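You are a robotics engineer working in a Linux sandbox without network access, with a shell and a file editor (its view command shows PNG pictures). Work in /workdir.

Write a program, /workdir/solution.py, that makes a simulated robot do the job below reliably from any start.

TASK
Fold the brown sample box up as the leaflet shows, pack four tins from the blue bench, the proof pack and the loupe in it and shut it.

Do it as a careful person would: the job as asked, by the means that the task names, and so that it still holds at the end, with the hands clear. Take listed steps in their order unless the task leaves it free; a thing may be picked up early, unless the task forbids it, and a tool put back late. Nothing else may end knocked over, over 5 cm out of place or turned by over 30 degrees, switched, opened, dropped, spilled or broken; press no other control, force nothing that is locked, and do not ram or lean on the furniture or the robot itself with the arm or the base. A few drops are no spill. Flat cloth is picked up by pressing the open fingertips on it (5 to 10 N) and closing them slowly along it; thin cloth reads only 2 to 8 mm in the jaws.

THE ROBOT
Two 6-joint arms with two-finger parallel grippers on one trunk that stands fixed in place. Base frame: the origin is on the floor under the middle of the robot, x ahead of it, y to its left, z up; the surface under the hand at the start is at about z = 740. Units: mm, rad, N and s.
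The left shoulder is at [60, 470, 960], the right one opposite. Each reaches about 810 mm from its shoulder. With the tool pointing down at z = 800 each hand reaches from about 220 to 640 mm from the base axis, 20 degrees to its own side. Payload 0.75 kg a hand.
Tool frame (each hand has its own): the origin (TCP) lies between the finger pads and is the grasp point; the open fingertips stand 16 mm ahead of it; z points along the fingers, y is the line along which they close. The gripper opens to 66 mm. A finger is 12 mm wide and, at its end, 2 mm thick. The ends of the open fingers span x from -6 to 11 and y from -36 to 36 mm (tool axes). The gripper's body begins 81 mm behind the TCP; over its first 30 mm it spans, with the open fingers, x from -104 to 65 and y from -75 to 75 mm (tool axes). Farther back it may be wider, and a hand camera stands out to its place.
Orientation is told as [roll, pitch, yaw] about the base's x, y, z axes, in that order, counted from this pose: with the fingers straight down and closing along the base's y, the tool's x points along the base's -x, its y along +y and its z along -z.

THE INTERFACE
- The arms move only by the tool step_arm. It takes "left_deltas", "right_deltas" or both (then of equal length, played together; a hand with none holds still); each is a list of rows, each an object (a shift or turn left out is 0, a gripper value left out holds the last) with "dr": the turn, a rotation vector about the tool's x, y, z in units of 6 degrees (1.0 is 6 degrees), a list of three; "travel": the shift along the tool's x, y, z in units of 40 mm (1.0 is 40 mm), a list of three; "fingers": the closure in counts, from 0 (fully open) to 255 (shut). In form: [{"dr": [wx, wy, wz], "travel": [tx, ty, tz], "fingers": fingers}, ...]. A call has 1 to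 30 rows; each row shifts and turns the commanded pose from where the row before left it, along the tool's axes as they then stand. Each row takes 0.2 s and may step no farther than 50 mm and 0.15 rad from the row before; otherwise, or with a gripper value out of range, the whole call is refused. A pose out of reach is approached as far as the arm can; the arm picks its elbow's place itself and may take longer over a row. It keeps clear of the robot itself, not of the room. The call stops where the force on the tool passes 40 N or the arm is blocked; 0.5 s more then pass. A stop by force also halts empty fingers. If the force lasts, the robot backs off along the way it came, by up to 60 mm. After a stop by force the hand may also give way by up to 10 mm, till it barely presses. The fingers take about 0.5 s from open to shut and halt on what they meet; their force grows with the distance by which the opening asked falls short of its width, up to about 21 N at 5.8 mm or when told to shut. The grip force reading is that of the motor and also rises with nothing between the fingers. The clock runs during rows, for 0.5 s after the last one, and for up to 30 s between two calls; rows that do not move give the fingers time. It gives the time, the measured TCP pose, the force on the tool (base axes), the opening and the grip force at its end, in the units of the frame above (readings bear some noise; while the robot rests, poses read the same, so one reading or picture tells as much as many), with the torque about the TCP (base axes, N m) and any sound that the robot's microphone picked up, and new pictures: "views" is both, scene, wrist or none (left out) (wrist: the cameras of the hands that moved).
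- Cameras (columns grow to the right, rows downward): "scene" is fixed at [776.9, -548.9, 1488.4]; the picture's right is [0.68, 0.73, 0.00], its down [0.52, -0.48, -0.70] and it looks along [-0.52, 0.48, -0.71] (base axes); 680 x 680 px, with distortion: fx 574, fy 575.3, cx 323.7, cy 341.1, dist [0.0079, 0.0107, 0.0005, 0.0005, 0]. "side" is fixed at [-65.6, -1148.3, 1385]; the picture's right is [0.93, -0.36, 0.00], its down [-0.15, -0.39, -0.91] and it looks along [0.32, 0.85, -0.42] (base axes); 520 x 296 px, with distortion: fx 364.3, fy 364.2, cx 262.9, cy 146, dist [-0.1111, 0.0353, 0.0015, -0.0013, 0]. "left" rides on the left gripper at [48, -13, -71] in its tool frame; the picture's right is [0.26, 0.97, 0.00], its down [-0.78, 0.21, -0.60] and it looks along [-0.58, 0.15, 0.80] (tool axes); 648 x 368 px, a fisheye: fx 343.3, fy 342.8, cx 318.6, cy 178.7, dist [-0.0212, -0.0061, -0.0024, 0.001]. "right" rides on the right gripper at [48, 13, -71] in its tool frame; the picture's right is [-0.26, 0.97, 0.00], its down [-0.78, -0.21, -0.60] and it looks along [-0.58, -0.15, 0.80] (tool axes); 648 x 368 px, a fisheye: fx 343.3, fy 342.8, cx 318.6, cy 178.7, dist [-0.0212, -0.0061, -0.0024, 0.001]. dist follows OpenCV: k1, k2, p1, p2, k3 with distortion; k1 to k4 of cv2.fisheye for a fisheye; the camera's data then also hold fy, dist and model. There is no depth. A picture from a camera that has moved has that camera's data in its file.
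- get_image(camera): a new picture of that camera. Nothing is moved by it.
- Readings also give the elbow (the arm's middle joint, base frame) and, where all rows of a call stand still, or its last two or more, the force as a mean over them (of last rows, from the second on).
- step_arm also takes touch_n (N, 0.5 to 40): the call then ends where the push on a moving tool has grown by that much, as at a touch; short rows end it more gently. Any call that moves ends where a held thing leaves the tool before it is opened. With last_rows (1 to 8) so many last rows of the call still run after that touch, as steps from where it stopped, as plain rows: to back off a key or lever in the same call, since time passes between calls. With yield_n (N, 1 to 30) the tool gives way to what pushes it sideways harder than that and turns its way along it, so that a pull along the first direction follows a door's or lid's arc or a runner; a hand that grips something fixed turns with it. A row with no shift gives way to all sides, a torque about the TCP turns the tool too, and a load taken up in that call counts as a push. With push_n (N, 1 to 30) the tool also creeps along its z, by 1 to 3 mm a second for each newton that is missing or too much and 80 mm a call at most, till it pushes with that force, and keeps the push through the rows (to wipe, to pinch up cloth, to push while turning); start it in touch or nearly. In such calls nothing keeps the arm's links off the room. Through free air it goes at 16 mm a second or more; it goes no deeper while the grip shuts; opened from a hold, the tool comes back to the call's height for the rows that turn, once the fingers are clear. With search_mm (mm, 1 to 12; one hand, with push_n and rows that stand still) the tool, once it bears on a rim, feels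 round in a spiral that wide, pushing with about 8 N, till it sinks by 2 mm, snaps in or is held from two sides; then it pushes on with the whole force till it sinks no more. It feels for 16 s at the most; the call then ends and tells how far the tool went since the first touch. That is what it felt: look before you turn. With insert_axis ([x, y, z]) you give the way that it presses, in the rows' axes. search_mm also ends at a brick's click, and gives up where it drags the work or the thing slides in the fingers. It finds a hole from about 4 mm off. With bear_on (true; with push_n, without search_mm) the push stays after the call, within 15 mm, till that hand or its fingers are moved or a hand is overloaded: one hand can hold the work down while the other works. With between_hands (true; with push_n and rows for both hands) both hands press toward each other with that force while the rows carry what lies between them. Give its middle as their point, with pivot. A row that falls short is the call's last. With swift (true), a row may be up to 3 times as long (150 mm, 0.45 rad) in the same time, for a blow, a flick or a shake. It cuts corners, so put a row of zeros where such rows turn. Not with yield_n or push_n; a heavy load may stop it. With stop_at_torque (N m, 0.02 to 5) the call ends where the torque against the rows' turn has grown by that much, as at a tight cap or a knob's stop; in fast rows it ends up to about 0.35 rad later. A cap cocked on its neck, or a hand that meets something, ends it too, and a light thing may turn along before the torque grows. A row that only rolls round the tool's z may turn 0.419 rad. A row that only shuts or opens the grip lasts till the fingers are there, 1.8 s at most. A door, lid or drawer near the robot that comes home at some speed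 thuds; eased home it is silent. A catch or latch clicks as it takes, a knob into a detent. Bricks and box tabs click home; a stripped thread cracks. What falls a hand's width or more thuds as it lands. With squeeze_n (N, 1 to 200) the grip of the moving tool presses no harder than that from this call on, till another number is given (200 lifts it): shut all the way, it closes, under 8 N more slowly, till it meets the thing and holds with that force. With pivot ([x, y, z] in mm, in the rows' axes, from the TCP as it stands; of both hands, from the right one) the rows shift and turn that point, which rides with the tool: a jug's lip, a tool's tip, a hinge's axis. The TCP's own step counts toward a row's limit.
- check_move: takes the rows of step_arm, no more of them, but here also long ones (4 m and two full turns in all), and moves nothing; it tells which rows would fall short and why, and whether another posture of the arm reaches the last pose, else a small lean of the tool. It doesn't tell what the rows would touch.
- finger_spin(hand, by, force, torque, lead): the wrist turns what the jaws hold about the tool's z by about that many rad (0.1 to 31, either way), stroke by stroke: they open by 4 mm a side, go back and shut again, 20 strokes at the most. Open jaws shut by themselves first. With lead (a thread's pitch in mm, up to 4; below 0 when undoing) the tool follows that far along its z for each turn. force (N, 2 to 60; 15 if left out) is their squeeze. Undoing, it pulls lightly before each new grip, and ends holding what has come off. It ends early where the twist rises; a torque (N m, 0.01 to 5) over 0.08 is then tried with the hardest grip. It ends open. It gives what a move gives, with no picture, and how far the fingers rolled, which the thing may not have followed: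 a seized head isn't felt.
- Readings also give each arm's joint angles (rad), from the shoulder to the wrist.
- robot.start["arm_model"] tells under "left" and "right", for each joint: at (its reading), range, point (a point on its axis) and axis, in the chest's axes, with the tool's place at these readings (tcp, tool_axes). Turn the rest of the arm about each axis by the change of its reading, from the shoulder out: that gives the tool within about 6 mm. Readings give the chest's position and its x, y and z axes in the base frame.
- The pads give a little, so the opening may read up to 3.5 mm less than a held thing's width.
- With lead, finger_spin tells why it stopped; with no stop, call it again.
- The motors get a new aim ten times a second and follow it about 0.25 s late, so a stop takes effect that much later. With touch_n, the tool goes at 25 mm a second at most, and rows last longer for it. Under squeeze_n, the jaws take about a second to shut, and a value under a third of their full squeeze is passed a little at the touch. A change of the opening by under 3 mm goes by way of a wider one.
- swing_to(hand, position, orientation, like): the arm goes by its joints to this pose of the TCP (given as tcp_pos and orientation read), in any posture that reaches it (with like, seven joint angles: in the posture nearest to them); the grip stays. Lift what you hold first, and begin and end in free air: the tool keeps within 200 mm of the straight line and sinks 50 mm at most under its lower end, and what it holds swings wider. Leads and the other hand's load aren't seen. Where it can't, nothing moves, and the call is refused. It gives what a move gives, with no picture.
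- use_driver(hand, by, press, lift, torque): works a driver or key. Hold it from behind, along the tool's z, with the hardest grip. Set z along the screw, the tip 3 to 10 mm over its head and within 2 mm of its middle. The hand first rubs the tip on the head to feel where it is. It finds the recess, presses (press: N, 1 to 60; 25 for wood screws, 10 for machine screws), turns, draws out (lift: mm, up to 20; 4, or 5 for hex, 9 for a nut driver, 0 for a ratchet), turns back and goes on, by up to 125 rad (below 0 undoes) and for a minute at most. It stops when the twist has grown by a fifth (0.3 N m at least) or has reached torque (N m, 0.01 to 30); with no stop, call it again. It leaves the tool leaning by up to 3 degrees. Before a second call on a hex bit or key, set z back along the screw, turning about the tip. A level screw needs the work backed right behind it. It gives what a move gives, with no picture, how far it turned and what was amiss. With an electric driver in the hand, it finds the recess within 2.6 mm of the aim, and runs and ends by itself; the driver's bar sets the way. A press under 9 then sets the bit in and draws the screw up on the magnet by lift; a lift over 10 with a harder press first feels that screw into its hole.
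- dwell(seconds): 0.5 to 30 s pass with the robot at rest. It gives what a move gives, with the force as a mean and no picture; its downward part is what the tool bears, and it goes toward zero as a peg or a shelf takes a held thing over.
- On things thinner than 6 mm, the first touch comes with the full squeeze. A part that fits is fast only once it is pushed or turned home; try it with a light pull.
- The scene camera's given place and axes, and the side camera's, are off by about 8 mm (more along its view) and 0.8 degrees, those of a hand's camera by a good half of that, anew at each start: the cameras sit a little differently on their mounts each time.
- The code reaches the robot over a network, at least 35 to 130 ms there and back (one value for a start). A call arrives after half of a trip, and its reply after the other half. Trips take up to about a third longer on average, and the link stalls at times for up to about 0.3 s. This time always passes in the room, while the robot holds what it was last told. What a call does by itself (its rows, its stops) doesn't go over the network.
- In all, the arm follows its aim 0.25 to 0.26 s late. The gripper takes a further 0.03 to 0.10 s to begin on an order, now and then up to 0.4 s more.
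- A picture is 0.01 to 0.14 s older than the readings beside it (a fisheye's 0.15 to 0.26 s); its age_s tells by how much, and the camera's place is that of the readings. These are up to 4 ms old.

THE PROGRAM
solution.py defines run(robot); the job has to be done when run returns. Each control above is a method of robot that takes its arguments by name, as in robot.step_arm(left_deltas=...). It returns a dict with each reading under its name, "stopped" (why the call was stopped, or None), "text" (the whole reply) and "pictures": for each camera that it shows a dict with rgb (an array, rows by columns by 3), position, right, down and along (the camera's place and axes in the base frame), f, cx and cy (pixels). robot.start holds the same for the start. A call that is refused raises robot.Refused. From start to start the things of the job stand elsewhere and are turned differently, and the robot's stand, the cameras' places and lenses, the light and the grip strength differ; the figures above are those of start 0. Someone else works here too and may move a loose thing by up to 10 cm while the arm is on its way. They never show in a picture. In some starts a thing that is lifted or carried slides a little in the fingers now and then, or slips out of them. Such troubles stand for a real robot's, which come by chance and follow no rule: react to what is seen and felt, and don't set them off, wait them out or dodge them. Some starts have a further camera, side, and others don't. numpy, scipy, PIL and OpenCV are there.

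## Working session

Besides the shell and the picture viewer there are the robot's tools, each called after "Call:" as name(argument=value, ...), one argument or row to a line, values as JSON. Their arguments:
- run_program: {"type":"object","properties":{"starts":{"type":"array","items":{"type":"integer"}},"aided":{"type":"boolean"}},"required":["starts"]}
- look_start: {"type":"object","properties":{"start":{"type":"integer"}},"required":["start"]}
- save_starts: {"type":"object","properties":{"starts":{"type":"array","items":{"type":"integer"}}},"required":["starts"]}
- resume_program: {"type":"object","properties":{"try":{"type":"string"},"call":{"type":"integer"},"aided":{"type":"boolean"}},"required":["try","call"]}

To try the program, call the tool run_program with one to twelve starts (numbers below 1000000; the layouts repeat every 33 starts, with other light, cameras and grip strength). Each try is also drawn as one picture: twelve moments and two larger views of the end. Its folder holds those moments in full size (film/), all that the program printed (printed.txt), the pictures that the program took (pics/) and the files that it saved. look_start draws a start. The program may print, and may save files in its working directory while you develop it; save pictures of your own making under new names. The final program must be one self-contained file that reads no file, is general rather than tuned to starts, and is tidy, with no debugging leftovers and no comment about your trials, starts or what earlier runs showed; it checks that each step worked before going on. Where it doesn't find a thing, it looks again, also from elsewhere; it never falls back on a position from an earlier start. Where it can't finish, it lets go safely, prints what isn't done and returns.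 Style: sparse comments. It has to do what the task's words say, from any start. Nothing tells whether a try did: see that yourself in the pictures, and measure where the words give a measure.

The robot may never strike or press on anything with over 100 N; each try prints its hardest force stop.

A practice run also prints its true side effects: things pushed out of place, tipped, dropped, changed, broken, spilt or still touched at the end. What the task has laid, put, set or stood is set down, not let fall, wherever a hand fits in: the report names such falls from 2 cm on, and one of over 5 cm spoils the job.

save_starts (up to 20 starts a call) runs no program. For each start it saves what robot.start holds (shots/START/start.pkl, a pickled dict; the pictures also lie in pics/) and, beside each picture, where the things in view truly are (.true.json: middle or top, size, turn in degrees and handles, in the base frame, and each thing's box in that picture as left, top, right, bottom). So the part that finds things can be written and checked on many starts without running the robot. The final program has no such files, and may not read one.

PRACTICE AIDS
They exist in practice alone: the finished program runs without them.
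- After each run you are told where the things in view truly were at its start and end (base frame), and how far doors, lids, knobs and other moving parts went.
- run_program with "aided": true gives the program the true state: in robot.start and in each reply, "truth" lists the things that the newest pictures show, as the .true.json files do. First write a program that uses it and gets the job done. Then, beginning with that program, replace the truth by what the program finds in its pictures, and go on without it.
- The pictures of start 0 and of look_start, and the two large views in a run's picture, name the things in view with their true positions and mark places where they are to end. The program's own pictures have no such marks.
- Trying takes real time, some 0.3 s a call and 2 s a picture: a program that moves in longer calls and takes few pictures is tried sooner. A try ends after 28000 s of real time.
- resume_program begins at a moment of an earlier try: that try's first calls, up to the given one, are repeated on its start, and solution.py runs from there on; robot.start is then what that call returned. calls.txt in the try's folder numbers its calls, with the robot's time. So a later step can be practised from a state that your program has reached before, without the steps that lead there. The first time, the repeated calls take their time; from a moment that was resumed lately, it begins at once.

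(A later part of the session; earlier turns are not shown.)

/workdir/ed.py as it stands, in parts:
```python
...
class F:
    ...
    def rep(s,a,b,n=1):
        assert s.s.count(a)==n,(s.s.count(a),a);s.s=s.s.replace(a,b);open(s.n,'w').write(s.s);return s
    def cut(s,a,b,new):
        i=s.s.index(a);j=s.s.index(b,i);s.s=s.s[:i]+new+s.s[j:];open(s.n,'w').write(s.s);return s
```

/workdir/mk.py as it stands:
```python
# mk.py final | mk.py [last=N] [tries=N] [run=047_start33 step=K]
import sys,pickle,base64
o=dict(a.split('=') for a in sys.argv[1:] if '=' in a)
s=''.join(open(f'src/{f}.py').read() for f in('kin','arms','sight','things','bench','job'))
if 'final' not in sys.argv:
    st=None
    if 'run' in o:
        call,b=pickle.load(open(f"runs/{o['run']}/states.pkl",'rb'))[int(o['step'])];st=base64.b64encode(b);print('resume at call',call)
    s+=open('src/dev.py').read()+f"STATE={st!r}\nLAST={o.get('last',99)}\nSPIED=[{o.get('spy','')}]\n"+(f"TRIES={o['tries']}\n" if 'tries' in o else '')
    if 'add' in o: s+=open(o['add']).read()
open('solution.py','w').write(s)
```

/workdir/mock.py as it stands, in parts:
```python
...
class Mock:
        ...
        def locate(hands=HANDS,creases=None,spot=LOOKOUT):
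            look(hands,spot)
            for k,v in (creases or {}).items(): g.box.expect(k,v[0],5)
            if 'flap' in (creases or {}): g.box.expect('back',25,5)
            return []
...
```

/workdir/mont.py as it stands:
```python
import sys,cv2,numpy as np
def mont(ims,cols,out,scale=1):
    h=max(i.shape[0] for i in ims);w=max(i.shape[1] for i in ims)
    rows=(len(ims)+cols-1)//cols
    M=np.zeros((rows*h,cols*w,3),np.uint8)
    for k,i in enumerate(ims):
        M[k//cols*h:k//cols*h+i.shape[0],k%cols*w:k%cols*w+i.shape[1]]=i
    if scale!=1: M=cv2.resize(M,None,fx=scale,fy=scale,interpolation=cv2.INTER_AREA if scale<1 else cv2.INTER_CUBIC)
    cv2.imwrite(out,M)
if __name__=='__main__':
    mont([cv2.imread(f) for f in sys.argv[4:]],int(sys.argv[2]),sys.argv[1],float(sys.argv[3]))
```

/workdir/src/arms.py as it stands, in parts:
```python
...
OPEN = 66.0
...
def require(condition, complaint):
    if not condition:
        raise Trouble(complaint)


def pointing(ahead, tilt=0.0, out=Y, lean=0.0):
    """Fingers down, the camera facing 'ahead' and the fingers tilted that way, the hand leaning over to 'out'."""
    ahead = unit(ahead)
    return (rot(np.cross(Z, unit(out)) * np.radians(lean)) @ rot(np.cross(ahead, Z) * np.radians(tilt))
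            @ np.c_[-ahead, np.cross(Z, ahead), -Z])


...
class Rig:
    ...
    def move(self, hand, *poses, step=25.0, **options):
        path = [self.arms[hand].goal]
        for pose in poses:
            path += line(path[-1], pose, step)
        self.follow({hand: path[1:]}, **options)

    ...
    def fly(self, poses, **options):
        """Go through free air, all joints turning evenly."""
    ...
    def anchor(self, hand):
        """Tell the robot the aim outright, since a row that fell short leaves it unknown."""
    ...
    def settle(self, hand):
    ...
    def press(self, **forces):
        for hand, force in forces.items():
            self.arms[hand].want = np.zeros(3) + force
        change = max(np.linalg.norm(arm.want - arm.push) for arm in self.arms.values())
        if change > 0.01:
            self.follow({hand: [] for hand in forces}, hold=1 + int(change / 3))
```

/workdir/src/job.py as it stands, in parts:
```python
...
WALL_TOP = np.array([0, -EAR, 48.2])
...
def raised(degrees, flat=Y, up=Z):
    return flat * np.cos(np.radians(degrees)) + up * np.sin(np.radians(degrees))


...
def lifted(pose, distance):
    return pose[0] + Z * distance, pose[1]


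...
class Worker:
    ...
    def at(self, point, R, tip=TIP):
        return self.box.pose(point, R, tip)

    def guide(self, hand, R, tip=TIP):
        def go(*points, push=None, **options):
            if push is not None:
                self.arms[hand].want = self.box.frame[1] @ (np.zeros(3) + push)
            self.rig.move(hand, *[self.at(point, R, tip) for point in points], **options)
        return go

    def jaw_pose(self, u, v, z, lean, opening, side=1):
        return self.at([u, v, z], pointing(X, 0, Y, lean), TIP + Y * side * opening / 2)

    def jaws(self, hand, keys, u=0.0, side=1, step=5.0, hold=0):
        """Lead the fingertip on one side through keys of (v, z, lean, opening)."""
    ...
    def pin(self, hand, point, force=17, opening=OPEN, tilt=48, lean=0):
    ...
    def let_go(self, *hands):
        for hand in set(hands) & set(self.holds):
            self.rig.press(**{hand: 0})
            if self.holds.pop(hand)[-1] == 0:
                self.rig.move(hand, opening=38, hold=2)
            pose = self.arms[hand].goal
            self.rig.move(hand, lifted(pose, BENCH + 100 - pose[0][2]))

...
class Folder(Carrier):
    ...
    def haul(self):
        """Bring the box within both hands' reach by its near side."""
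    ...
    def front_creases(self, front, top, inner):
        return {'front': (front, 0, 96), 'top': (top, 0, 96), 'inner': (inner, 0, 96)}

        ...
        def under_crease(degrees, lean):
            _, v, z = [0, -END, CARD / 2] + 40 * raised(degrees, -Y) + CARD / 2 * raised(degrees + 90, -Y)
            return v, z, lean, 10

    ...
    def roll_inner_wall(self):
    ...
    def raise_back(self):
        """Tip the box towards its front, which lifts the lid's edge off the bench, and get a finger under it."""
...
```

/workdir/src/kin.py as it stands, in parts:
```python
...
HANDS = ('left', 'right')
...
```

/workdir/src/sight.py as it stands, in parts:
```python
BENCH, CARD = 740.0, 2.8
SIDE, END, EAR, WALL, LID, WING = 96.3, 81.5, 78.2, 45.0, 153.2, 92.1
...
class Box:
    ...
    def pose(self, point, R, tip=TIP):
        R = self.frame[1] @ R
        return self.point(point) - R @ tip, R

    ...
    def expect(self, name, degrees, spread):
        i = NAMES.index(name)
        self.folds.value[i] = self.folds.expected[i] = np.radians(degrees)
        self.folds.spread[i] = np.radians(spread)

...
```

```bash
cd /workdir && awk '/STEP 8/,/STEP 10/' runs/047_start57/log.txt | cut -c1-230; cat v.py
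```

```text
STEP 8 raise the front wall call 212
213 474s raise_front:5>pry:9 R(-10,-149,86) e(-0.4,-0.3,-2.1) F(1,2,5) w65.9
214 475s raise_front:5>pry:10 R(-10,-149,18) e(0.4,0.5,-1.2) F(1,1,4) w65.9
215 476s raise_front:5>pry:11
216 477s raise_front:5>pry:11
217 478s raise_front:5>pry:11
218 479s raise_front:5>pry:12 R(-10,-149,6) e(0.8,-0.2,1.4) F(-5,-5,8) w65.9
219 481s raise_front:5>pry:14 R(-10,-142,6) e(-0.4,-0.5,1.2) F(-9,-14,9) w65.9
220 481s raise_front:5>pry:15 R(-10,-142,6) e(-0.2,-0.3,1.2) F(-10,-15,7) w65.9
221 483s raise_front:5>pry:16 R(-10,-142,13) e(-0.1,0.2,-2.5) F(-1,-7,-10) w65.9
222 484s raise_front:5>pry:17 R(-10,-144,12) e(2.7,1.7,1.9) F(6,6,-6) w65.9
223 485s raise_front:5>pry:18 R(-10,-144,6) e(1.2,-1.5,1.3) F(0,1,17) w65.9
224 486s raise_front:5>pry:19 R(-10,-141,6) e(1.4,-2.4,1.2) F(-8,-15,14) w65.9
225 487s raise_front:5>pry:20 R(-10,-141,6) e(1.6,-0.8,1.4) F(-8,-13,10) w65.9
226 488s raise_front:5>pry:21 R(-10,-141,6) e(1.4,-0.6,1.3) F(-6,-13,7) w65.9
227 491s raise_front:5>pry:22 R(-10,-128,52) e(1.6,1.6,1.8) F(-1,-7,-8) w65.9
228 494s raise_front:5>pry:23 R(-10,-92,81) e(2.4,3.1,1.6) F(-6,-11,2) w65.9
229 496s raise_front:6 R(-10,-52,91) e(2.1,-0.3,0.2) F(-8,-12,1) w65.9
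230 499s raise_front:7>jaws:7 R(-0,-80,42) e(3.1,1.3,2.9) F(-4,-9,2) w10.6
231 502s raise_front:14>jaws:7 R(-0,-124,16) e(3.0,-0.2,1.9) F(-7,-8,6) w9.9
232 508s raise_front:15
233 509s raise_front:17>jaws:7 R(-0,-114,32) e(2.3,0.1,1.2) F(8,11,-5) w9.1
234 512s raise_front:18>jaws:7 R(-0,-110,105) e(3.2,0.9,1.2) F(9,11,-3) w30.2
235 516s locate:2>look:3 R(21,-277,219) e(2.6,1.3,-0.9) F(8,5,-1) w65.9
  LOC (358.6,-10.6,-3.5) fbe=87 ffe=61 front=39 fs=68 inner=-2 nbe=87 nfe=61 ns=67 top=47 mis 0.004 [229, 331]
  TRU box 354 -6 741 y-3 t0 fbe=87 fs=67 nbe=87 ns=66
STEP 9 roll the inner wall over call 235
236 520s roll_inner_wall:4 R(-0,-157,96) e(0.9,-1.4,-1.0) F(-0,-1,3) w65.9
237 521s roll_inner_wall:5>jaws:7 R(-0,-157,61) e(0.5,-1.6,-3.5) F(0,-1,4) w65.9
238 527s roll_inner_wall:6>jaws:7 R(-0,-72,37) e(3.8,-1.3,7.3) F(-10,-14,19) w65.1
239 528s roll_inner_wall:8>jaws:7 R(-0,-62,33) e(3.1,-1.4,0.9) F(-6,-9,5) w43.4
240 529s roll_inner_wall:8>jaws:7 R(-0,-65,25) e(3.2,1.4,3.6) F(-6,-8,7) w38.5
241 530s roll_inner_wall:8>jaws:7 R(-0,-68,16) e(2.6,2.6,4.8) F(2,3,1) w32.1 STOP stopped in row 2 (right hand): the held thing left the tool; the comma
242 531s roll_inner_wall:8>jaws:7
243 532s roll_inner_wall:8>jaws:7 R(-0,-69,7) e(1.4,0.5,4.5) F(2,3,0) w30.4 STOP stopped in row 2 (right hand): the held thing left the tool; the comma
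244 533s roll_inner_wall:8>jaws:7
245 534s roll_inner_wall:8>jaws:7 R(-0,-77,7) e(0.6,4.8,5.4) F(9,15,-5) w18.1
246 535s roll_inner_wall:10 R(-0,-77,7) e(0.9,1.1,5.0) F(7,9,-4) w8.3
247 537s roll_inner_wall:12 R(-0,-77,7) e(2.3,0.1,4.9) F(4,5,-4) w40.2
248 538s roll_inner_wall:15>jaws:7 R(-0,-83,90) e(1.1,-0.4,-1.3) F(-0,1,-8) w65.9
249 541s roll_inner_wall:17 R(-0,-78,73) e(1.9,0.2,2.7) F(-2,-3,3) w0.0
250 543s roll_inner_wall:19 R(0,-77,56) e(0.6,-2.6,0.7) F(1,2,5) w0.0
251 543s roll_inner_wall:20
252 544s roll_inner_wall:20
253 545s roll_inner_wall:21 R(0,-77,49) e(0.5,0.7,-0.2) F(2,2,6) w0.0 HEARD click, click
254 546s roll_inner_wall:23 R(0,-77,49) e(0.6,0.8,-0.6) F(-4,-6,12) w0.0
255 548s roll_inner_wall:23 R(0,-77,49) e(0.6,1.1,-1.2) F(-4,-7,18) w0.0
256 549s roll_inner_wall:23 R(0,-77,49) e(0.7,1.1,-1.4) F(0,-2,26) w0.0
257 551s roll_inner_wall:24 R(0,-77,49) e(0.4,1.2,-1.2) F(-4,-7,4) w0.0
258 552s roll_inner_wall:25 R(0,-78,93) e(-0.8,1.7,2.4) F(1,1,-6) w0.0
259 555s locate:2>look:3 R(19,-279,219) e(0.9,0.6,2.0) F(10,5,0) w65.9
  LOC (359.4,-9.1,-3.6) fbe=87 ffe=64 front=90 fs=90 inner=90 nbe=87 nfe=62 ns=89 top=90 mis 0.025 [283, 328]
  TRU box 354 -5 741 y-3 t0 fbe=87 fs=89 inner=88 nbe=87 ns=90 top=91
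STEP 10 raise the back wall call 259
# v.py RUNDIR-suffix cam-regex cols scale [crop x0 y0 w for scene]
import sys,glob,re,cv2,os
from mont import mont
a=sys.argv[1]
d=sorted(glob.glob('runs/*'))[-1] if a=='.' else glob.glob('runs/%03d_start%s'%(int(a.split('_')[0]),a.split('_')[1] if '_' in a else '*'))[0]
fs=[f for f in sorted(glob.glob(d+'/pics/*.png')) if re.search(sys.argv[2],os.path.basename(f)) and not os.path.basename(f).startswith('000')]
ims=[]
for f in fs:
    im=cv2.imread(f)
    if 'scene' in f:
        x0,y0,w=map(int,sys.argv[5:8]) if len(sys.argv)>5 else (170,215,400);im=cv2.resize(im[y0:y0+w*368//648,x0:x0+w],(648,368),interpolation=cv2.INTER_CUBIC)
    cv2.putText(im,os.path.basename(f)[:-4],(5,20),0,.6,(0,255,255),2);ims.append(im)
print(len(ims));mont(ims,int(sys.argv[3]),'view/a.png',float(sys.argv[4]))
```

```bash
cd /workdir && for s in 78 60 71; do echo == $s; awk '/STEP 8/,/TROUBLE|STEP 10/' runs/051_start$s/log.txt | awk '/raise_front:23/,0' | sed -e 's/fbe=[0-9]* //; s/nbe=[0-9]* //; s/roll_inner_wall/riw/; s/raise_front/rf/' | cut -c1-200 | grep -v 'riw:2[0-5]$'; done
```

```text
== 78
268 558s rf:23>jaws:7 R(-0,-71,78) e(-2.2,2.4,-0.2) F(-8,-12,0) w66.0 | box 361 3 741 y0 t0 ffe=80 front=69 inner=6 nfe=81 top=8
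269 559s rf:25>jaws:7 R(-0,-52,91) e(-0.3,0.2,-2.7) F(-8,-13,-0) w66.0 | box 361 3 741 y0 t0 ffe=87 front=83 inner=5 nfe=87 top=6
270 562s rf:26>jaws:7 R(-0,-80,42) e(1.1,1.2,0.7) F(-6,-11,4) w9.9 | box 361 3 741 y0 t0 ffe=88 front=86 nfe=88
271 565s rf:33>jaws:7 R(-0,-124,16) e(-0.1,-1.4,0.2) F(-8,-9,6) w10.3 | box 360 2 741 y-1 t0 ffe=55 front=13 inner=11 nfe=55 top=83
272 571s rf:34
273 572s rf:36>jaws:7 R(-0,-114,32) e(2.2,-1.3,0.2) F(10,12,-5) w9.7 | box 360 2 741 y-1 t0 ffe=58 front=35 inner=2 nfe=59 top=55
274 575s rf:37>jaws:7 R(-0,-110,105) e(1.5,0.6,0.1) F(9,11,-3) w29.7 | box 360 2 741 y-1 t0 ffe=59 front=36 fs=68 top=47
275 579s locate:2>look:2 R(2,-297,219) e(-1.3,1.3,-1.0) F(9,6,0) w65.8 | box 360 2 741 y-1 t0 front=36 fs=68 ns=68
  LOC (361.0,9.5,-0.2) ffe=62 front=37 fs=68 nfe=56 ns=69 top=44 mis 0.022 [160, 321]
  TRU box 360 2 741 y-1 t0 front=36 fs=68 ns=68
STEP 9 roll the inner wall over call 275
276 582s riw:4 R(-0,-157,96) e(-1.2,1.2,-3.6) F(-5,-7,2) w65.8
277 584s riw:5>jaws:7 R(-0,-157,61) e(-1.3,1.3,-1.5) F(0,-0,7) w65.8
278 589s riw:6>jaws:7 R(-0,-72,37) e(10.6,-14.3,-3.5) F(-8,-19,10) w66.0
279 590s riw:8>jaws:7 R(-0,-62,33) e(16.7,-21.5,-4.3) F(-9,-22,9) w44.7
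280 591s riw:8>jaws:7 R(-0,-65,25) e(17.7,-22.6,-5.3) F(-10,-22,9) w39.4
281 592s riw:8>jaws:7 R(-0,-68,16) e(18.5,-21.5,-3.9) F(-8,-20,7) w32.8
282 594s riw:8>jaws:7 R(-0,-69,7) e(18.7,-21.0,-0.2) F(2,-7,17) w29.0
283 595s riw:8>jaws:7 R(-0,-77,7) e(19.8,-14.9,0.4) F(12,6,-3) w12.3
284 596s riw:10 R(-0,-77,7) e(19.5,-16.5,0.8) F(11,4,0) w2.4
285 597s riw:12 R(-0,-77,7) e(1.3,-1.0,1.1) F(4,4,-3) w40.5
286 599s riw:15>jaws:7 R(-0,-83,90) e(0.1,-0.3,-3.3) F(-0,0,-6) w66.0
287 602s riw:17 R(-0,-78,73) e(0.2,0.2,-3.8) F(-6,-10,2) w0.0
288 603s riw:19 R(0,-77,56) e(-0.2,-0.0,-3.5) F(2,2,3) w0.0
292 607s riw:21 R(0,-77,49) e(-0.5,-0.3,-1.2) F(2,2,5) w0.0
293 608s riw:23 R(0,-77,49) e(-1.8,-4.2,-9.9) F(1,2,3) w0.0
294 610s riw:23 R(0,-77,49) e(-4.7,-7.9,-19.2) F(0,-1,3) w0.0
295 611s riw:23 R(0,-77,49) e(-8.8,-13.1,-29.6) F(2,4,3) w0.0
296 613s riw:24 R(0,-77,49) e(-5.3,-8.9,-20.8) F(0,1,-7) w0.0
297 614s riw:25 R(0,-78,93) e(1.7,0.2,-2.2) F(-1,1,-5) w0.0
298 617s locate:2>look:2 R(0,-299,219) e(0.4,2.4,-1.0) F(9,5,-1) w66.0
  LOC (365.3,41.2,3.8) ffe=62 fs=70 inner=89 nfe=56 ns=73 top=76 mis 0.037 [143, 325]
  TRU box 365 35 741 y3 t0 ffe=54 front=14 fs=70 nfe=54 ns=71
  TROUBLE its tabs are not in their slots
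== 60
269 603s rf:23>jaws:7 R(-0,-71,78) e(-1.2,2.7,-0.3) F(-9,-11,1) w65.9 | box 367 2 741 y0 t0 back=2 ffe=80 front=69 inner=6 nfe=81 top=7
270 605s rf:25>jaws:7 R(-0,-52,91) e(-0.2,0.8,-1.0) F(-9,-12,1) w65.9 | box 367 2 741 y0 t0 back=2 ffe=87 front=84 inner=5 nfe=87 top=6
271 608s rf:26>jaws:7 R(-0,-80,42) e(1.9,1.5,0.1) F(-4,-8,4) w10.5 | box 367 2 741 y0 t0 back=2 ffe=88 front=86 nfe=88
272 611s rf:33>jaws:7 R(-0,-124,16) e(0.3,0.1,0.3) F(-6,-7,7) w9.4 | box 366 1 741 y0 t0 back=2 ffe=56 front=13 inner=10 nfe=56 top=85
273 616s rf:34
274 618s rf:36>jaws:7 R(-0,-114,32) e(1.2,-1.0,-1.3) F(10,12,-6) w8.6 | box 366 1 741 y0 t0 back=2 ffe=58 front=35 inner=2 nfe=59 top=56
275 620s rf:37>jaws:7 R(-0,-110,105) e(1.5,0.6,-0.3) F(8,10,-3) w30.0 | box 366 1 741 y0 t0 back=2 ffe=58 front=36 fs=67 top=48
276 624s locate:2>look:2 R(-1,-294,219) e(2.5,2.2,1.7) F(9,4,0) w65.9 | box 366 1 741 y0 t0 back=2 front=35 fs=67 ns=69
  LOC (364.9,5.1,0.5) ffe=61 front=37 fs=69 inner=-3 nfe=62 ns=83 top=52 mis 0.073 [128, 289]
  TRU box 366 1 741 y0 t0 back=2 front=35 fs=67 ns=69
STEP 9 roll the inner wall over call 276
277 628s riw:4 R(-0,-157,96) e(1.7,1.3,0.9) F(-6,-6,3) w65.9
278 630s riw:5>jaws:7 R(-0,-157,61) e(3.0,2.7,1.7) F(0,0,7) w65.9
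279 635s riw:6>jaws:7 R(-0,-72,37) e(10.2,-12.8,-0.4) F(-11,-18,11) w65.9
280 636s riw:8>jaws:7 R(-0,-62,33) e(13.7,-26.4,1.2) F(6,4,0) w58.6 STOP stopped in row 1 (left hand): the force on the tool passed its limit a
  TROUBLE stopped in row 1 (left hand): the force on the tool passed its limit at 40 N (the readings are from after the stop); the commanded pose is now the measured one
== 71
233 514s rf:23>jaws:7 R(-0,-71,78) e(0.4,3.9,0.0) F(-9,-13,-0) w65.8 | box 369 6 742 y0 t0 back=4 ffe=81 front=71 inner=6 nfe=82 top=7
234 516s rf:25>jaws:7 R(-0,-52,91) e(1.7,0.6,-3.0) F(-9,-14,-1) w65.8 | box 369 6 742 y0 t0 back=3 ffe=87 front=83 inner=5 nfe=87 top=6
235 519s rf:26>jaws:7 R(-0,-80,42) e(3.6,1.2,1.5) F(-5,-11,3) w10.9 | box 369 8 741 y0 t0 back=3 ffe=87 front=85 nfe=88
236 522s rf:33>jaws:7 R(-0,-124,16) e(3.0,1.5,1.5) F(-8,-10,6) w10.1 | box 369 8 741 y0 t0 back=3 ffe=56 front=18 inner=12 nfe=55 top=79
237 527s rf:34
238 529s rf:36>jaws:7 R(-0,-114,32) e(4.2,-0.3,1.5) F(10,14,-4) w9.2 | box 369 7 741 y0 t0 back=3 ffe=60 front=38 inner=2 nfe=62 top=51
239 531s rf:37>jaws:7 R(-0,-110,105) e(3.0,2.8,1.4) F(10,12,-2) w30.5 | box 369 7 741 y0 t0 back=3 ffe=61 front=39 nfe=62 top=45
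240 535s locate:2>look:2 R(-2,-295,219) e(-0.2,0.3,-1.8) F(10,5,-0) w66.1 | box 369 7 741 y0 t0 back=3 front=39 fs=67 ns=68
  LOC (369.7,12.2,-0.2) ffe=62 front=34 fs=67 nfe=61 ns=68 top=46 mis 0.007 [252, 300]
  TRU box 369 7 741 y0 t0 back=3 front=39 fs=67 ns=68
STEP 9 roll the inner wall over call 240
241 539s riw:4 R(-0,-157,96) e(-0.7,-0.2,-2.9) F(-6,-5,2) w66.1
242 540s riw:5>jaws:7 R(-0,-157,61) e(-0.3,0.7,-0.3) F(1,0,7) w65.8
243 546s riw:6>jaws:7 R(-0,-72,37) e(9.7,-14.0,0.8) F(-6,-17,15) w66.1
244 547s riw:8>jaws:7 R(-0,-62,33) e(18.6,-23.6,-2.8) F(-10,-23,11) w45.1
245 548s riw:8>jaws:7 R(-0,-65,25) e(19.7,-25.7,-4.1) F(-9,-22,9) w39.8
246 549s riw:8>jaws:7 R(-0,-68,16) e(21.1,-26.1,-5.9) F(-8,-22,7) w32.5
247 550s riw:8>jaws:7 R(-0,-69,7) e(21.0,-25.7,-1.1) F(2,-10,14) w29.1
248 552s riw:8>jaws:7 R(-0,-77,7) e(21.1,-20.5,-0.5) F(10,2,2) w12.9
249 553s riw:10 R(-0,-77,7) e(21.9,-21.3,-0.2) F(11,1,1) w2.5
250 555s riw:12 R(-0,-77,7) e(1.2,-2.8,0.1) F(-0,-0,-2) w39.5
251 556s riw:15>jaws:7 R(-0,-83,90) e(0.4,-3.3,-3.4) F(0,-0,-7) w66.1
252 560s riw:17 R(-0,-78,73) e(-0.1,-1.5,-4.4) F(-8,-11,2) w0.0
253 561s riw:19 R(-0,-77,56) e(0.6,-0.9,-2.5) F(2,3,4) w0.0
257 564s riw:21 R(-0,-77,49) e(-0.4,0.5,0.9) F(-5,-6,1) w0.0
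258 566s riw:23 R(-0,-77,49) e(-2.4,-2.3,-5.6) F(2,2,3) w0.0
259 567s riw:23 R(-0,-77,49) e(-4.8,-6.1,-14.4) F(2,3,4) w0.0
260 568s riw:23 R(-0,-77,49) e(-8.1,-10.7,-26.8) F(1,2,4) w0.0
261 570s riw:24 R(-0,-77,49) e(-4.9,-5.8,-14.8) F(5,6,-6) w0.0
262 571s riw:25 R(-0,-78,93) e(0.0,1.6,-0.9) F(1,0,-6) w0.0
263 574s locate:2>look:2 R(-9,-302,219) e(-2.0,-1.6,1.8) F(10,6,-0) w66.1
  LOC (378.6,13.9,5.0) ffe=66 front=90 fs=75 inner=90 nfe=65 ns=73 top=90 mis 0.060 [227, 304]
  TRU box 375 38 741 y5 t0 back=2 ffe=54 front=23 fs=74 lid=-2 ns=75
STEP 10 raise the back wall call 263
```

```bash
cd /workdir && grep -n "left the tool" runs/051_start90/calls.txt | head -3 | cut -c1-600; sed -n 219,221p runs/051_start90/calls.txt | cut -c1-400; ls runs/051_start90 runs/051_start90/film
```

```text
219 487.8 s step_arm
220 488.6 s step_arm
221 490.9 s step_arm
runs/051_start90:
calls.txt
film
film.png
log.txt
pics
printed.txt
rec.pkl
solution.py
states.pkl

runs/051_start90/film:
00_0s.png
01_238s.png
02_273s.png
03_373s.png
04_442s.png
05_458s.png
06_464s.png
07_473s.png
08_488s.png
09_544s.png
10_602s.png
11_651s.png
```

```bash
cd /workdir && cat > exp/r1.py <<'E'
def roll(self):
    self.pin('left', (0, 68, CARD), opening=40)
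    self.rig.fly({'right': self.jaw_pose(0, -125, 105, -15, OPEN)}, opening=OPEN)
    self.jaws('right', [(-125, 70, -15, OPEN)], step=12)
    SPY[0]='both'
    for k in [(-105,74.5),(-85, 79),(-69,75.5), (-53, 72),(-48,66), (-43, 60),(-41.5,53), (-40, 46)]:
        self.jaws('right', [(*k, -15, OPEN)])
Folder.roll_inner_wall=roll
E
python3 mk.py run=051_start78 step=9 last=10 tries=1 spy=9 add=exp/r1.py
```

```text
resume at call 275
```

Call:
resume_program(
  try="051_start78",
  call=275,
  aided=true,
)

```text
start 78: the program ran to its end; ended at 594 s after 10 calls; force stops 0; side effects: ink box is still touched; ink box roll is still touched; ink box inner is still touched; picture: runs/052_start78/film.png
truly, at the start (base frame, mm): brown sample box middle [403.0, 59.0, 741.0], turned -4.0 degrees; tin middle [356.0, 454.0, 749.0], turned 130.0 degrees; brown sample box inside top [403.0, 60.0, 743.0], turned -4.0 degrees; tin middle [455.0, 487.0, 749.0], turned -124.0 degrees; tin middle [346.0, -216.0, 749.0], turned -84.0 degrees; tin middle [536.0, -143.0, 749.0], turned -111.0 degrees; proof pack middle [456.0, -172.0, 749.0], turned 94.0 degrees; loupe middle [518.0, 411.0, 749.0], turned -50.0 degrees; brown sample box lid middle [417.0, 261.0, 741.0], turned to 0.0 degrees (shut 90.0, open 0.0); brown sample box left lid wing middle [308.0, 272.0, 741.0], turned to 0.0 degrees (shut 90.0, open 0.0); brown sample box front wall middle [396.0, -45.0, 741.0], turned to -0.0 degrees (shut 90.0, open 0.0); brown sample box wall top middle [395.0, -71.0, 741.0], turned to -0.0 degrees (shut 90.0, open 0.0); brown sample box left front ear middle [277.0, -40.0, 741.0], turned to -0.0 degrees (shut 90.0, open 0.0); brown sample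 box inner wall middle [393.0, -97.0, 741.0], turned to 0.0 degrees (shut 90.0, open 0.0); brown sample box back wall middle [410.0, 163.0, 741.0], turned to -0.0 degrees (shut 90.0, open 0.0); brown sample box lid flap middle [423.0, 356.0, 741.0], turned to 0.0 degrees (shut 90.0, open 0.0)
truly, at the end (base frame, mm): brown sample box middle [362.0, 6.0, 741.0], turned 0.0 degrees; tin middle [302.0, -225.0, 749.0], turned -84.0 degrees; brown sample box inside top [362.0, 7.0, 743.0], turned 0.0 degrees; tin middle [556.0, -175.0, 749.0], turned -111.0 degrees; tin middle [356.0, 454.0, 749.0], turned 130.0 degrees; proof pack middle [460.0, -239.0, 749.0], turned 94.0 degrees; loupe middle [518.0, 411.0, 749.0], turned -50.0 degrees; tin middle [455.0, 487.0, 749.0], turned -124.0 degrees; brown sample box inner wall middle [363.0, -109.0, 788.0], turned to 0.9 degrees (shut 90.0, open 0.0); brown sample box wall top middle [363.0, -116.0, 764.0], turned to 80.5 degrees (shut 90.0, open 0.0); brown sample box front wall middle [363.0, -96.0, 751.0], turned to 24.9 degrees (shut 90.0, open 0.0); brown sample box back wall middle [361.0, 110.0, 741.0], turned to 0.2 degrees (shut 90.0, open 0.0); brown sample box right back ear middle [442.0, 85.0, 771.0], turned to 88.1 degrees (shut 90.0, open 0.0); brown sample box right front ear middle [445.0, -88.0, 771.0], turned to 55.5 degrees (shut 90.0, open 0.0); brown sample box left back ear middle [282.0, 86.0, 771.0], turned to 84.9 degrees (shut 90.0, open 0.0); brown sample box left front ear middle [281.0, -89.0, 770.0], turned to 55.2 degrees (shut 90.0, open 0.0)
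truly, parts that move: brown sample box lid turns from 90 (shut) to 0 (open) degrees: 0 at the start, -0.2 to 0.2 on the way, -0.2 at the end; brown sample box left lid wing turns from 90 (shut) to 0 (open) degrees: 0 at the start, 0 to 1.4 on the way, 1.1 at the end; brown sample box front wall turns from 90 (shut) to 0 (open) degrees: -0 at the start, -0 to 86.1 on the way, 24.9 at the end; brown sample box wall top turns from 90 (shut) to 0 (open) degrees: -0 at the start, -0 to 83.6 on the way, 80.5 at the end; brown sample box left front ear turns from 90 (shut) to 0 (open) degrees: -0 at the start, -27 to 109.6 on the way, 55.2 at the end; brown sample box inner wall turns from 90 (shut) to 0 (open) degrees: 0 at the start, 0 to 10.7 on the way, 0.9 at the end; brown sample box back wall turns from 90 (shut) to 0 (open) degrees: -0 at the start, -1 to 13.9 on the way, 0.2 at the end; brown sample box lid flap turns from 90 (shut) to 0 (open) degrees: 0 at the start, 0 to 0 on the way, 0 at the end
END OK 594 s
```

```bash
cd /workdir && sed -e 's/fbe=[0-9]* //; s/nbe=[0-9]* //' runs/052_start78/log.txt | cut -c1-200; python3 v.py 52_78 '(scene|side)' 3 0.6; ls runs/052_start78/pics | tail -8
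```

```text
STEP 9 roll the inner wall over call 275
276 582s  R(-0,-157,96) e(-1.5,1.2,-3.0) F(-5,-5,2) w65.8 | box 360 2 741 y-1 t0 front=36 fs=68 ns=68 top=47
277 584s jaws:7 R(-0,-157,61) e(0.4,1.3,-0.9) F(1,0,7) w65.8 | box 360 2 741 y-1 t0 ffe=55 front=23 inner=4 nfe=55 top=65
278 585s jaws:7 R(-0,-137,66) e(-0.1,-0.0,-3.2) F(-7,-6,1) w65.8 | box 360 2 741 y-1 t0 ffe=55 front=26 nfe=55 top=47
279 587s jaws:7 R(-0,-117,70) e(-1.0,0.5,-4.0) F(-7,-7,2) w65.8 | box 360 2 741 y-1 t0 ffe=55 front=26 nfe=55 top=47
280 588s jaws:7 R(-0,-101,67) e(-0.4,0.2,-4.0) F(-7,-8,0) w65.8 | box 360 2 741 y-1 t0 ffe=55 front=27 nfe=55 top=47
281 590s jaws:7 R(-0,-85,63) e(1.9,-2.5,-4.1) F(-8,-11,2) w66.0 | box 360 2 741 y-1 t0 ffe=57 front=34 nfe=58 top=56
282 591s jaws:7 R(-0,-80,57) e(3.4,-4.3,-4.3) F(-7,-10,6) w66.0 | box 360 2 741 y-1 t0 ffe=58 front=35 inner=2 nfe=59 top=65
283 592s jaws:7 R(-0,-75,51) e(5.3,-6.3,-4.1) F(-7,-13,6) w66.0 | box 360 2 741 y-1 t0 ffe=66 front=44 nfe=66 top=62
284 593s jaws:7 R(-0,-73,44) e(6.0,-9.7,-1.1) F(-9,-16,15) w66.0 | box 361 3 741 y-1 t0 ffe=63 front=38 nfe=63 top=75
285 594s jaws:7 R(-0,-72,37) e(9.5,-14.1,-2.7) F(-7,-16,12) w66.0 | box 362 6 741 y0 t0 ffe=56 front=25 nfe=55 top=80
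11
329_right.json
329_right.png
329_scene.json
329_scene.png
330_right.json
330_right.png
330_scene.json
330_scene.png
```

View /workdir/view/a.png

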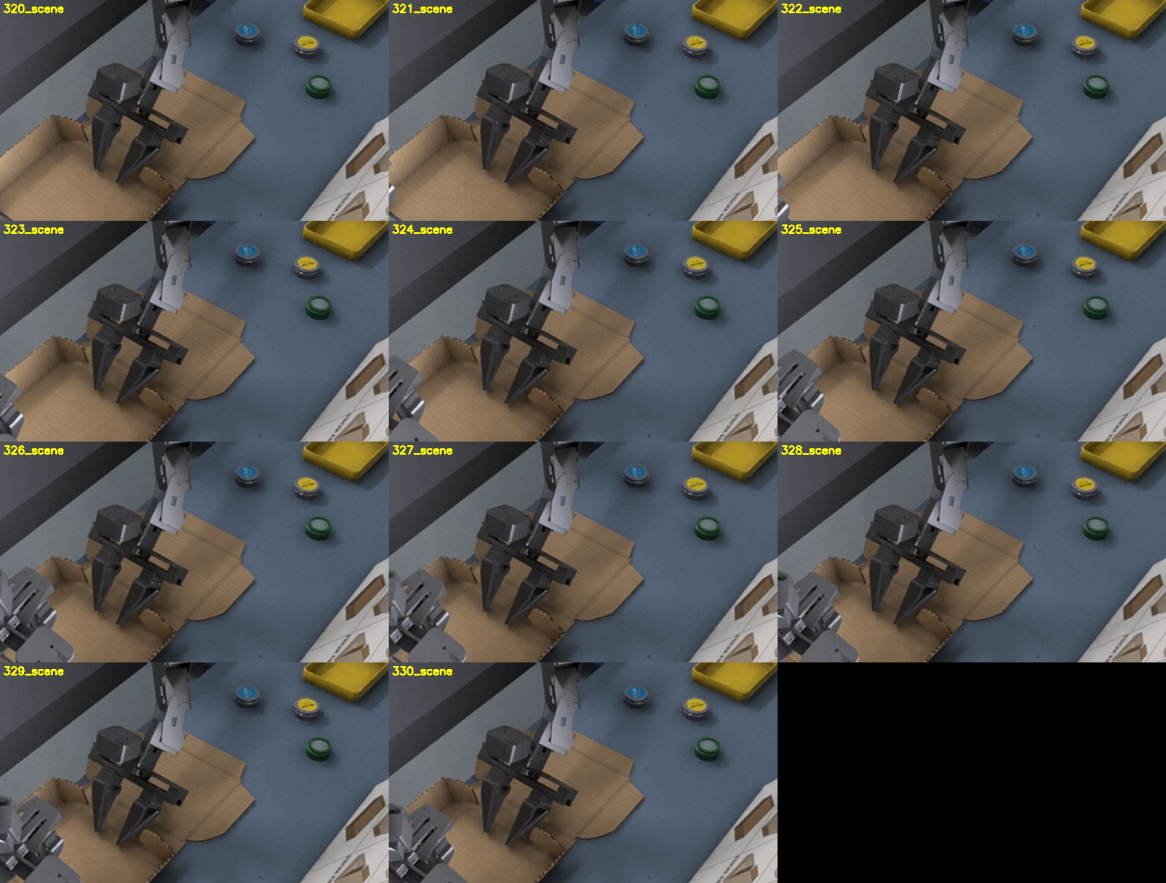

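```bash
cd /workdir
cat > exp/r1.py <<'E'
def roll(self):
    self.pin('left', (0, 68, CARD), opening=40)
    f,t=self.box['front'],self.box['top']
    _,v,z=[0,-END,1.5]+45.4*raised(f,-Y)+36*raised(f+t,-Y)
    self.rig.fly({'right': self.jaw_pose(0, v-14, 105, -15, OPEN)}, opening=OPEN)
    self.jaws('right', [(v-14, z, -15, OPEN)], step=12)
    SPY[0]='both'
    for k in [(-110,69),(-97,72),(-85, 74),(-72,72), (-60, 67),(-53,60), (-48, 53),(-46, 46)]:
        self.jaws('right', [(*k, -15, OPEN)])
    for key in ((-44,41,-11,54),(-43, 36, -8, 43), (-47, 26, -4, 38), (-53, 16, 0, 31), (-56, 7, 0, 27), (-72, 7, 0, 11)):
        self.jaws('right', [key])
    self.rig.move('right', opening=0, hold=3)
    self.rig.move('right', opening=40, hold=3)
Folder.roll_inner_wall=roll
E
python3 mk.py run=051_start78 step=9 last=10 tries=1 spy=9 add=exp/r1.py
```

```text
resume at call 275
```

Call:
resume_program(
  try="051_start78",
  call=275,
  aided=true,
)

```text
start 78: the program ran to its end; ended at 605 s after 20 calls; force stops 0; side effects: ink box is still touched; picture: runs/053_start78/film.png
truly, at the start (base frame, mm): brown sample box middle [403.0, 59.0, 741.0], turned -4.0 degrees; tin middle [356.0, 454.0, 749.0], turned 130.0 degrees; brown sample box inside top [403.0, 60.0, 743.0], turned -4.0 degrees; tin middle [455.0, 487.0, 749.0], turned -124.0 degrees; tin middle [346.0, -216.0, 749.0], turned -84.0 degrees; tin middle [536.0, -143.0, 749.0], turned -111.0 degrees; proof pack middle [456.0, -172.0, 749.0], turned 94.0 degrees; loupe middle [518.0, 411.0, 749.0], turned -50.0 degrees; brown sample box lid middle [417.0, 261.0, 741.0], turned to 0.0 degrees (shut 90.0, open 0.0); brown sample box left lid wing middle [308.0, 272.0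, 741.0], turned to 0.0 degrees (shut 90.0, open 0.0); brown sample box front wall middle [396.0, -45.0, 741.0], turned to -0.0 degrees (shut 90.0, open 0.0); brown sample box wall top middle [395.0, -71.0, 741.0], turned to -0.0 degrees (shut 90.0, open 0.0); brown sample box left front ear middle [277.0, -40.0, 741.0], turned to -0.0 degrees (shut 90.0, open 0.0); brown sample box inner wall middle [393.0, -97.0, 741.0], turned to 0.0 degrees (shut 90.0, open 0.0); brown sample box back wall middle [410.0, 163.0, 741.0], turned to -0.0 degrees (shut 90.0, open 0.0); brown sample box lid flap middle [423.0, 356.0, 741.0], turned to 0.0 degrees (shut 90.0, open 0.0)
truly, at the end (base frame, mm): brown sample box middle [360.0, 5.0, 741.0], turned -1.0 degrees; tin middle [302.0, -225.0, 749.0], turned -84.0 degrees; brown sample box inside top [360.0, 6.0, 743.0], turned -1.0 degrees; tin middle [556.0, -175.0, 749.0], turned -111.0 degrees; tin middle [356.0, 454.0, 749.0], turned 130.0 degrees; proof pack middle [460.0, -239.0, 749.0], turned 94.0 degrees; loupe middle [518.0, 411.0, 749.0], turned -50.0 degrees; tin middle [455.0, 487.0, 749.0], turned -124.0 degrees; brown sample box front wall middle [359.0, -77.0, 764.0], turned to 89.7 degrees (shut 90.0, open 0.0); brown sample box inner wall middle [359.0, -70.0, 767.0], turned to 108.5 degrees (shut 90.0, open 0.0); brown sample box wall top middle [359.0, -74.0, 788.0], turned to 69.8 degrees (shut 90.0, open 0.0); brown sample box back wall middle [361.0, 109.0, 742.0], turned to 0.3 degrees (shut 90.0, open 0.0); brown sample box right back ear middle [432.0, 83.0, 764.0], turned to 88.0 degrees (shut 90.0, open 0.0); brown sample box left front ear middle [292.0, -73.0, 764.0], turned to 89.6 degrees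 (shut 90.0, open 0.0); brown sample box left back ear middle [290.0, 86.0, 764.0], turned to 84.9 degrees (shut 90.0, open 0.0); brown sample box right side middle [457.0, 3.0, 764.0], turned to 89.8 degrees (shut 90.0, open 0.0)
truly, parts that move: brown sample box lid turns from 90 (shut) to 0 (open) degrees: 0 at the start, -0.2 to 0 on the way, -0.2 at the end; brown sample box left lid wing turns from 90 (shut) to 0 (open) degrees: 0 at the start, 0 to 0 on the way, 0 at the end; brown sample box front wall turns from 90 (shut) to 0 (open) degrees: -0 at the start, -0 to 92.9 on the way, 89.7 at the end; brown sample box wall top turns from 90 (shut) to 0 (open) degrees: -0 at the start, -0 to 98 on the way, 69.8 at the end; brown sample box left front ear turns from 90 (shut) to 0 (open) degrees: -0 at the start, -0 to 113.5 on the way, 89.6 at the end; brown sample box inner wall turns from 90 (shut) to 0 (open) degrees: 0 at the start, 0 to 109.2 on the way, 108.5 at the end; brown sample box back wall turns from 90 (shut) to 0 (open) degrees: -0 at the start, -0 to 0.8 on the way, 0.3 at the end; brown sample box lid flap turns from 90 (shut) to 0 (open) degrees: 0 at the start, 0 to 0 on the way, 0 at the end
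END OK 605 s
```

```bash
cd /workdir && sed -e 's/fbe=[0-9]* //; s/nbe=[0-9]* //' runs/053_start78/log.txt | cut -c1-200; python3 v.py 53_78 '(right)' 4 0.45
```

```text
STEP 9 roll the inner wall over call 275
276 582s  R(-0,-170,96) e(-0.9,2.0,-2.7) F(-3,-3,3) w65.8 | box 360 2 741 y-1 t0 front=36 fs=68 ns=68 top=47
277 584s jaws:7 R(-0,-170,56) e(-1.4,1.7,-2.6) F(1,2,4) w65.8 | box 360 2 741 y-1 t0 ffe=59 front=36 nfe=60 top=47
278 586s jaws:7 R(-0,-142,60) e(0.5,-1.0,-3.9) F(-6,-8,2) w65.6 | box 360 2 741 y-1 t0 ffe=64 front=42 inner=2 nfe=65 top=59
279 587s jaws:7 R(-0,-129,63) e(0.8,-2.0,-3.8) F(-7,-9,2) w65.6 | box 360 2 741 y-1 t0 ffe=71 front=52 inner=2 nfe=72 top=60
280 588s jaws:7 R(-0,-117,65) e(1.1,-2.4,-4.7) F(-7,-9,1) w65.6 | box 360 2 741 y-1 t0 ffe=77 front=62 inner=2 nfe=77 top=60
281 590s jaws:7 R(-0,-104,63) e(1.0,-2.0,-3.9) F(-4,-6,3) w65.6 | box 360 2 741 y-1 t0 ffe=87 front=72 inner=3 nfe=86 top=62
282 591s jaws:7 R(-0,-92,58) e(1.0,-2.1,-2.7) F(-7,-9,6) w65.6 | box 360 2 741 y-1 t0 ffe=100 front=82 inner=4 nfe=99 top=64
283 592s jaws:7 R(-0,-85,51) e(1.3,0.1,-1.0) F(-6,-9,7) w65.8 | box 361 2 741 y-1 t0 ffe=110 front=90 inner=5 nfe=108 top=66
284 593s jaws:7 R(-0,-80,44) e(1.2,-0.7,1.6) F(-10,-14,12) w65.1 | box 361 2 741 y-1 t0 ffe=114 front=93 inner=9 nfe=113 top=67
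285 594s jaws:7 R(-0,-78,37) e(2.3,-1.5,6.6) F(-13,-20,21) w64.5 | box 361 3 741 y0 t0 ffe=115 front=93 inner=13 nfe=114 top=68
286 595s jaws:7 R(-0,-71,36) e(2.6,0.1,-1.5) F(-6,-10,6) w53.5 | box 361 3 741 y0 t0 ffe=90 front=91 inner=10 nfe=90 top=94
287 596s jaws:7 R(-0,-64,33) e(3.1,0.6,0.1) F(-6,-9,7) w42.7 | box 361 3 741 y0 t0 ffe=90 front=87 inner=13 nfe=90 top=98
288 598s jaws:7 R(-0,-66,25) e(3.3,1.5,0.7) F(-2,-4,8) w38.1 | box 361 3 741 y0 t0 ffe=90 front=88 inner=28 nfe=90 top=98
289 599s jaws:7 R(-0,-68,16) e(4.0,1.7,2.4) F(8,11,-2) w34.5 STOP stopped in row 2 (right hand): the held thing left the tool; the comma | box 361 3 741 y0 t0 ffe=90 front=88 inner=43 nfe=90 top=97
290 600s jaws:7 | box 360 2 741 y-1 t0 front=88 fs=90 inner=44 nfe=90 top=97
291 601s jaws:7 R(-0,-69,7) e(0.1,0.2,7.2) F(-2,-2,-1) w29.9 STOP stopped in row 2 (right hand): the held thing left the tool; the comma | box 360 3 741 y-1 t0 front=88 fs=90 inner=53 nfe=90 top=97
292 602s jaws:7 | box 360 3 741 y-1 t0 front=88 fs=90 inner=58 nfe=90 top=98
293 603s jaws:7 R(-0,-77,7) e(-0.7,3.8,1.6) F(8,13,-7) w15.4 | box 360 4 742 y-1 t1 front=89 fs=90 inner=97 nfe=90 top=74
294 604s  R(-0,-77,7) e(0.2,1.3,1.1) F(8,11,-7) w8.1 | box 360 5 742 y-1 t0 front=90 fs=90 inner=109 nfe=90 top=71
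295 605s  R(-0,-77,7) e(1.5,0.1,1.3) F(9,10,-6) w40.3 | box 360 5 741 y-1 t0 front=90 fs=90 inner=108 nfe=90 top=70
19
```

View /workdir/view/a.png

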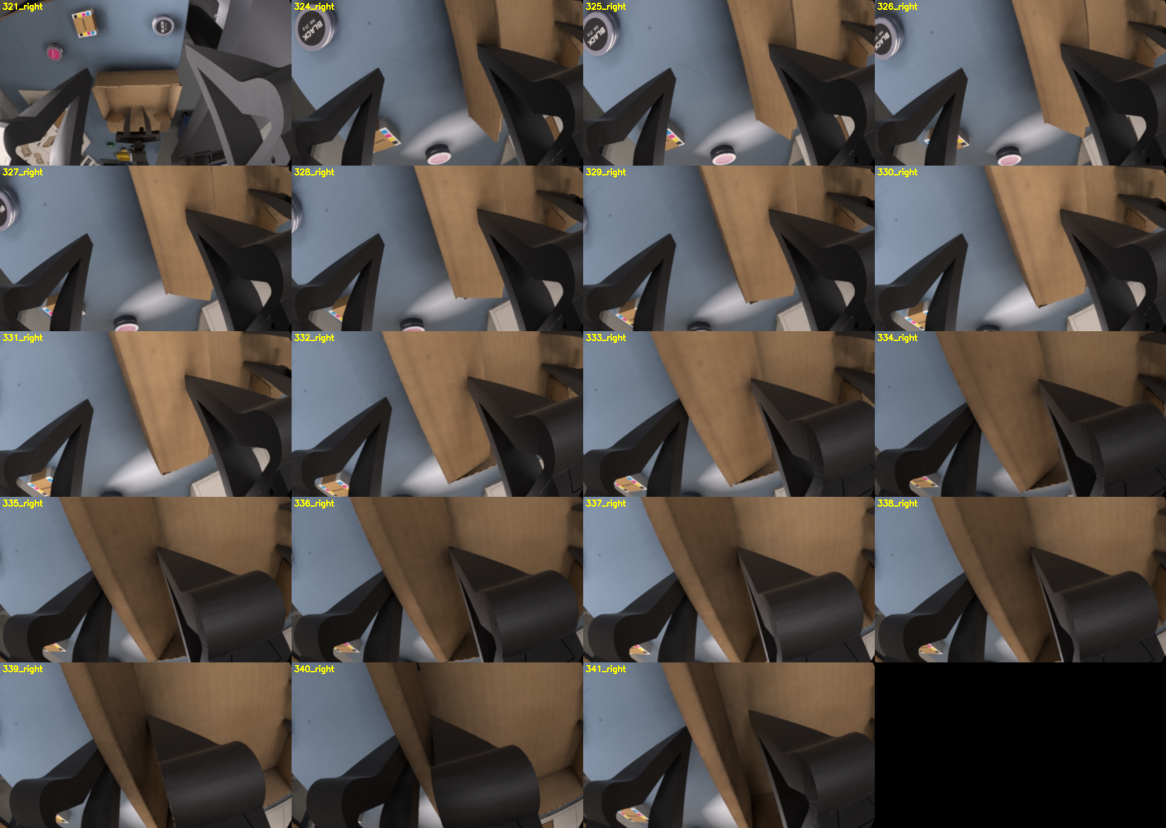

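```bash
cd /workdir && python3 - <<'E'
from ed import F
j=F('job')
j.cut("    def roll_inner_wall(self):","    def raise_back(self):",'''    def roll_inner_wall(self):
        """One finger turns the inner wall over and down; the other then meets the front wall from outside."""
        def behind(front, off=0):
            _, v, z = [0, -END - off, CARD / 2] + 45.4 * raised(front, -Y) + 37 * raised(front + fold + 14 - off, -Y)
            return v, z, -15, OPEN

        if self.box['front'] > 80:
            return
        self.haul()
        self.let_go('right')
        arm, first, fold = self.arms['right'], self.box['front'], self.box['top'] + self.box['inner']
        self.pin('left', (0, 68, CARD), opening=40)
        self.rig.heard = ''
        self.rig.fly({'right': lifted(self.jaw_pose(0, *behind(first, 14)), 45)}, opening=OPEN)
        self.jaws('right', [behind(first, 14)], step=12)
        self.jaws('right', [*map(behind, np.linspace(first, max(first, 125 - fold), 5)),
                            (-53, 60, -15, OPEN), (-48, 53, -15, OPEN), (-46, 46, -15, OPEN)])
        self.jaws('right', [(-44, 41, -11, 54), (-43, 36, -8, 43), (-47, 26, -4, 38), (-53, 16, 0, 31),
                            (-56, 7, 0, 27), (-72, 7, 0, 11)], step=2.5)
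        for _ in range(3):
            self.rig.move('right', opening=0, hold=3)
            width = arm.opening
            self.rig.move('right', opening=40 if width < 11 else 24, hold=3)
            if width < 11:
                break
        self.jaws('right', [(-50, 90, 0, OPEN)], step=15)
        require(2 * CARD < width < 11, 'it does not close on the ears')
        for name in ('front', 'top', 'inner', 'near side', 'far side', 'near front ear', 'far front ear'):
            self.box.expect(name, 90, 2)

    def seat_tabs(self, u):
        """Press on the top of the double wall."""
        arm, top, go = self.arms['right'], WALL_TOP + [u, 1, 1], self.guide('right', pointing(Y))
        self.rig.fly({'right': self.at(top + Z * 25, pointing(Y))}, opening=0)
        go(top + Z * 7, step=8)
        self.rig.settle('right')
        go(top, step=4)
        for force in (6, 12, 20):
            go(push=-force * Z, hold=4)
            require(arm.pose[0][2] > arm.goal[0][2] - 6, 'the wall does not stand')
        self.rig.press(right=0)
        go(top + Z * 45)

    def lock_front(self):
        self.roll_inner_wall()
        for u in (0, -50, 50):
            if u == 0 or self.rig.heard.count('click') < 2:
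                self.seat_tabs(u)
        self.locate(['right'], self.front_creases(90, 90, 90))
        require('click' in self.rig.heard and self.box['front'] > 80, 'its tabs are not in their slots')

''')
j.rep("yield 'roll the inner wall over', self.roll_inner_wall,","yield 'roll the inner wall over', self.lock_front,")
j.rep("""        def under_crease(degrees, lean):""","""        def under_crease(degrees, lean, opening=10):""")
j.rep("return v, z, lean, 10\n","return v, z, lean, opening\n")
j.rep("""        self.jaws('right', [under_crease(45, 10)])
        self.jaws('right', [(-95, 70, 5, 30), (-95, 105, 0, 30)], step=10)
""","""        self.jaws('right', [under_crease(17, 28, 14), under_crease(45, 10, 14)])
        self.jaws('right', [(-95, 70, 5, 30), (-95, 105, 0, 30)], step=10)
""")
a=F('arms')
a.rep("""            played = re.search""","""            for hand in HANDS if stop else ():
                self.anchor(hand)
            played = re.search""")
E
cat ed.py; grep -n "def expect" -A8 src/sight.py; python3 mk.py && python3 mock.py 24 | tail -3
```

```text
import os
class F:
    def __init__(s,n): s.n=n if '.' in n else f'src/{n}.py';s.n=os.path.join('/workdir',s.n);s.s=open(s.n).read()
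    def rep(s,a,b,n=1):
        assert s.s.count(a)==n,(s.s.count(a),a);s.s=s.s.replace(a,b);open(s.n,'w').write(s.s);return s
    def cut(s,a,b,new):
        i=s.s.index(a);j=s.s.index(b,i);s.s=s.s[:i]+new+s.s[j:];open(s.n,'w').write(s.s);return s
89:    def expect(self, name, degrees, spread):
90-        i = NAMES.index(name)
91-        self.folds.value[i] = self.folds.expected[i] = np.radians(degrees)
92-        self.folds.spread[i] = np.radians(spread)
93-
94-    def shape(self):
95-        """Rim points with their outward and face normals, and each crease's point and axis."""
96-        centre, turn = self.frame
97-        frames, creases = {None: (centre + Z * CARD / 2, turn)}, []
FAILED 9 roll the inner wall over
   ('left', 1, 13)(405,-10,0) 7s
   reach 2:17 | q5 2:9 3:19 | lim 2:6 3:6 | stand 2:17 3:15 8:14 | hands 4:15
```

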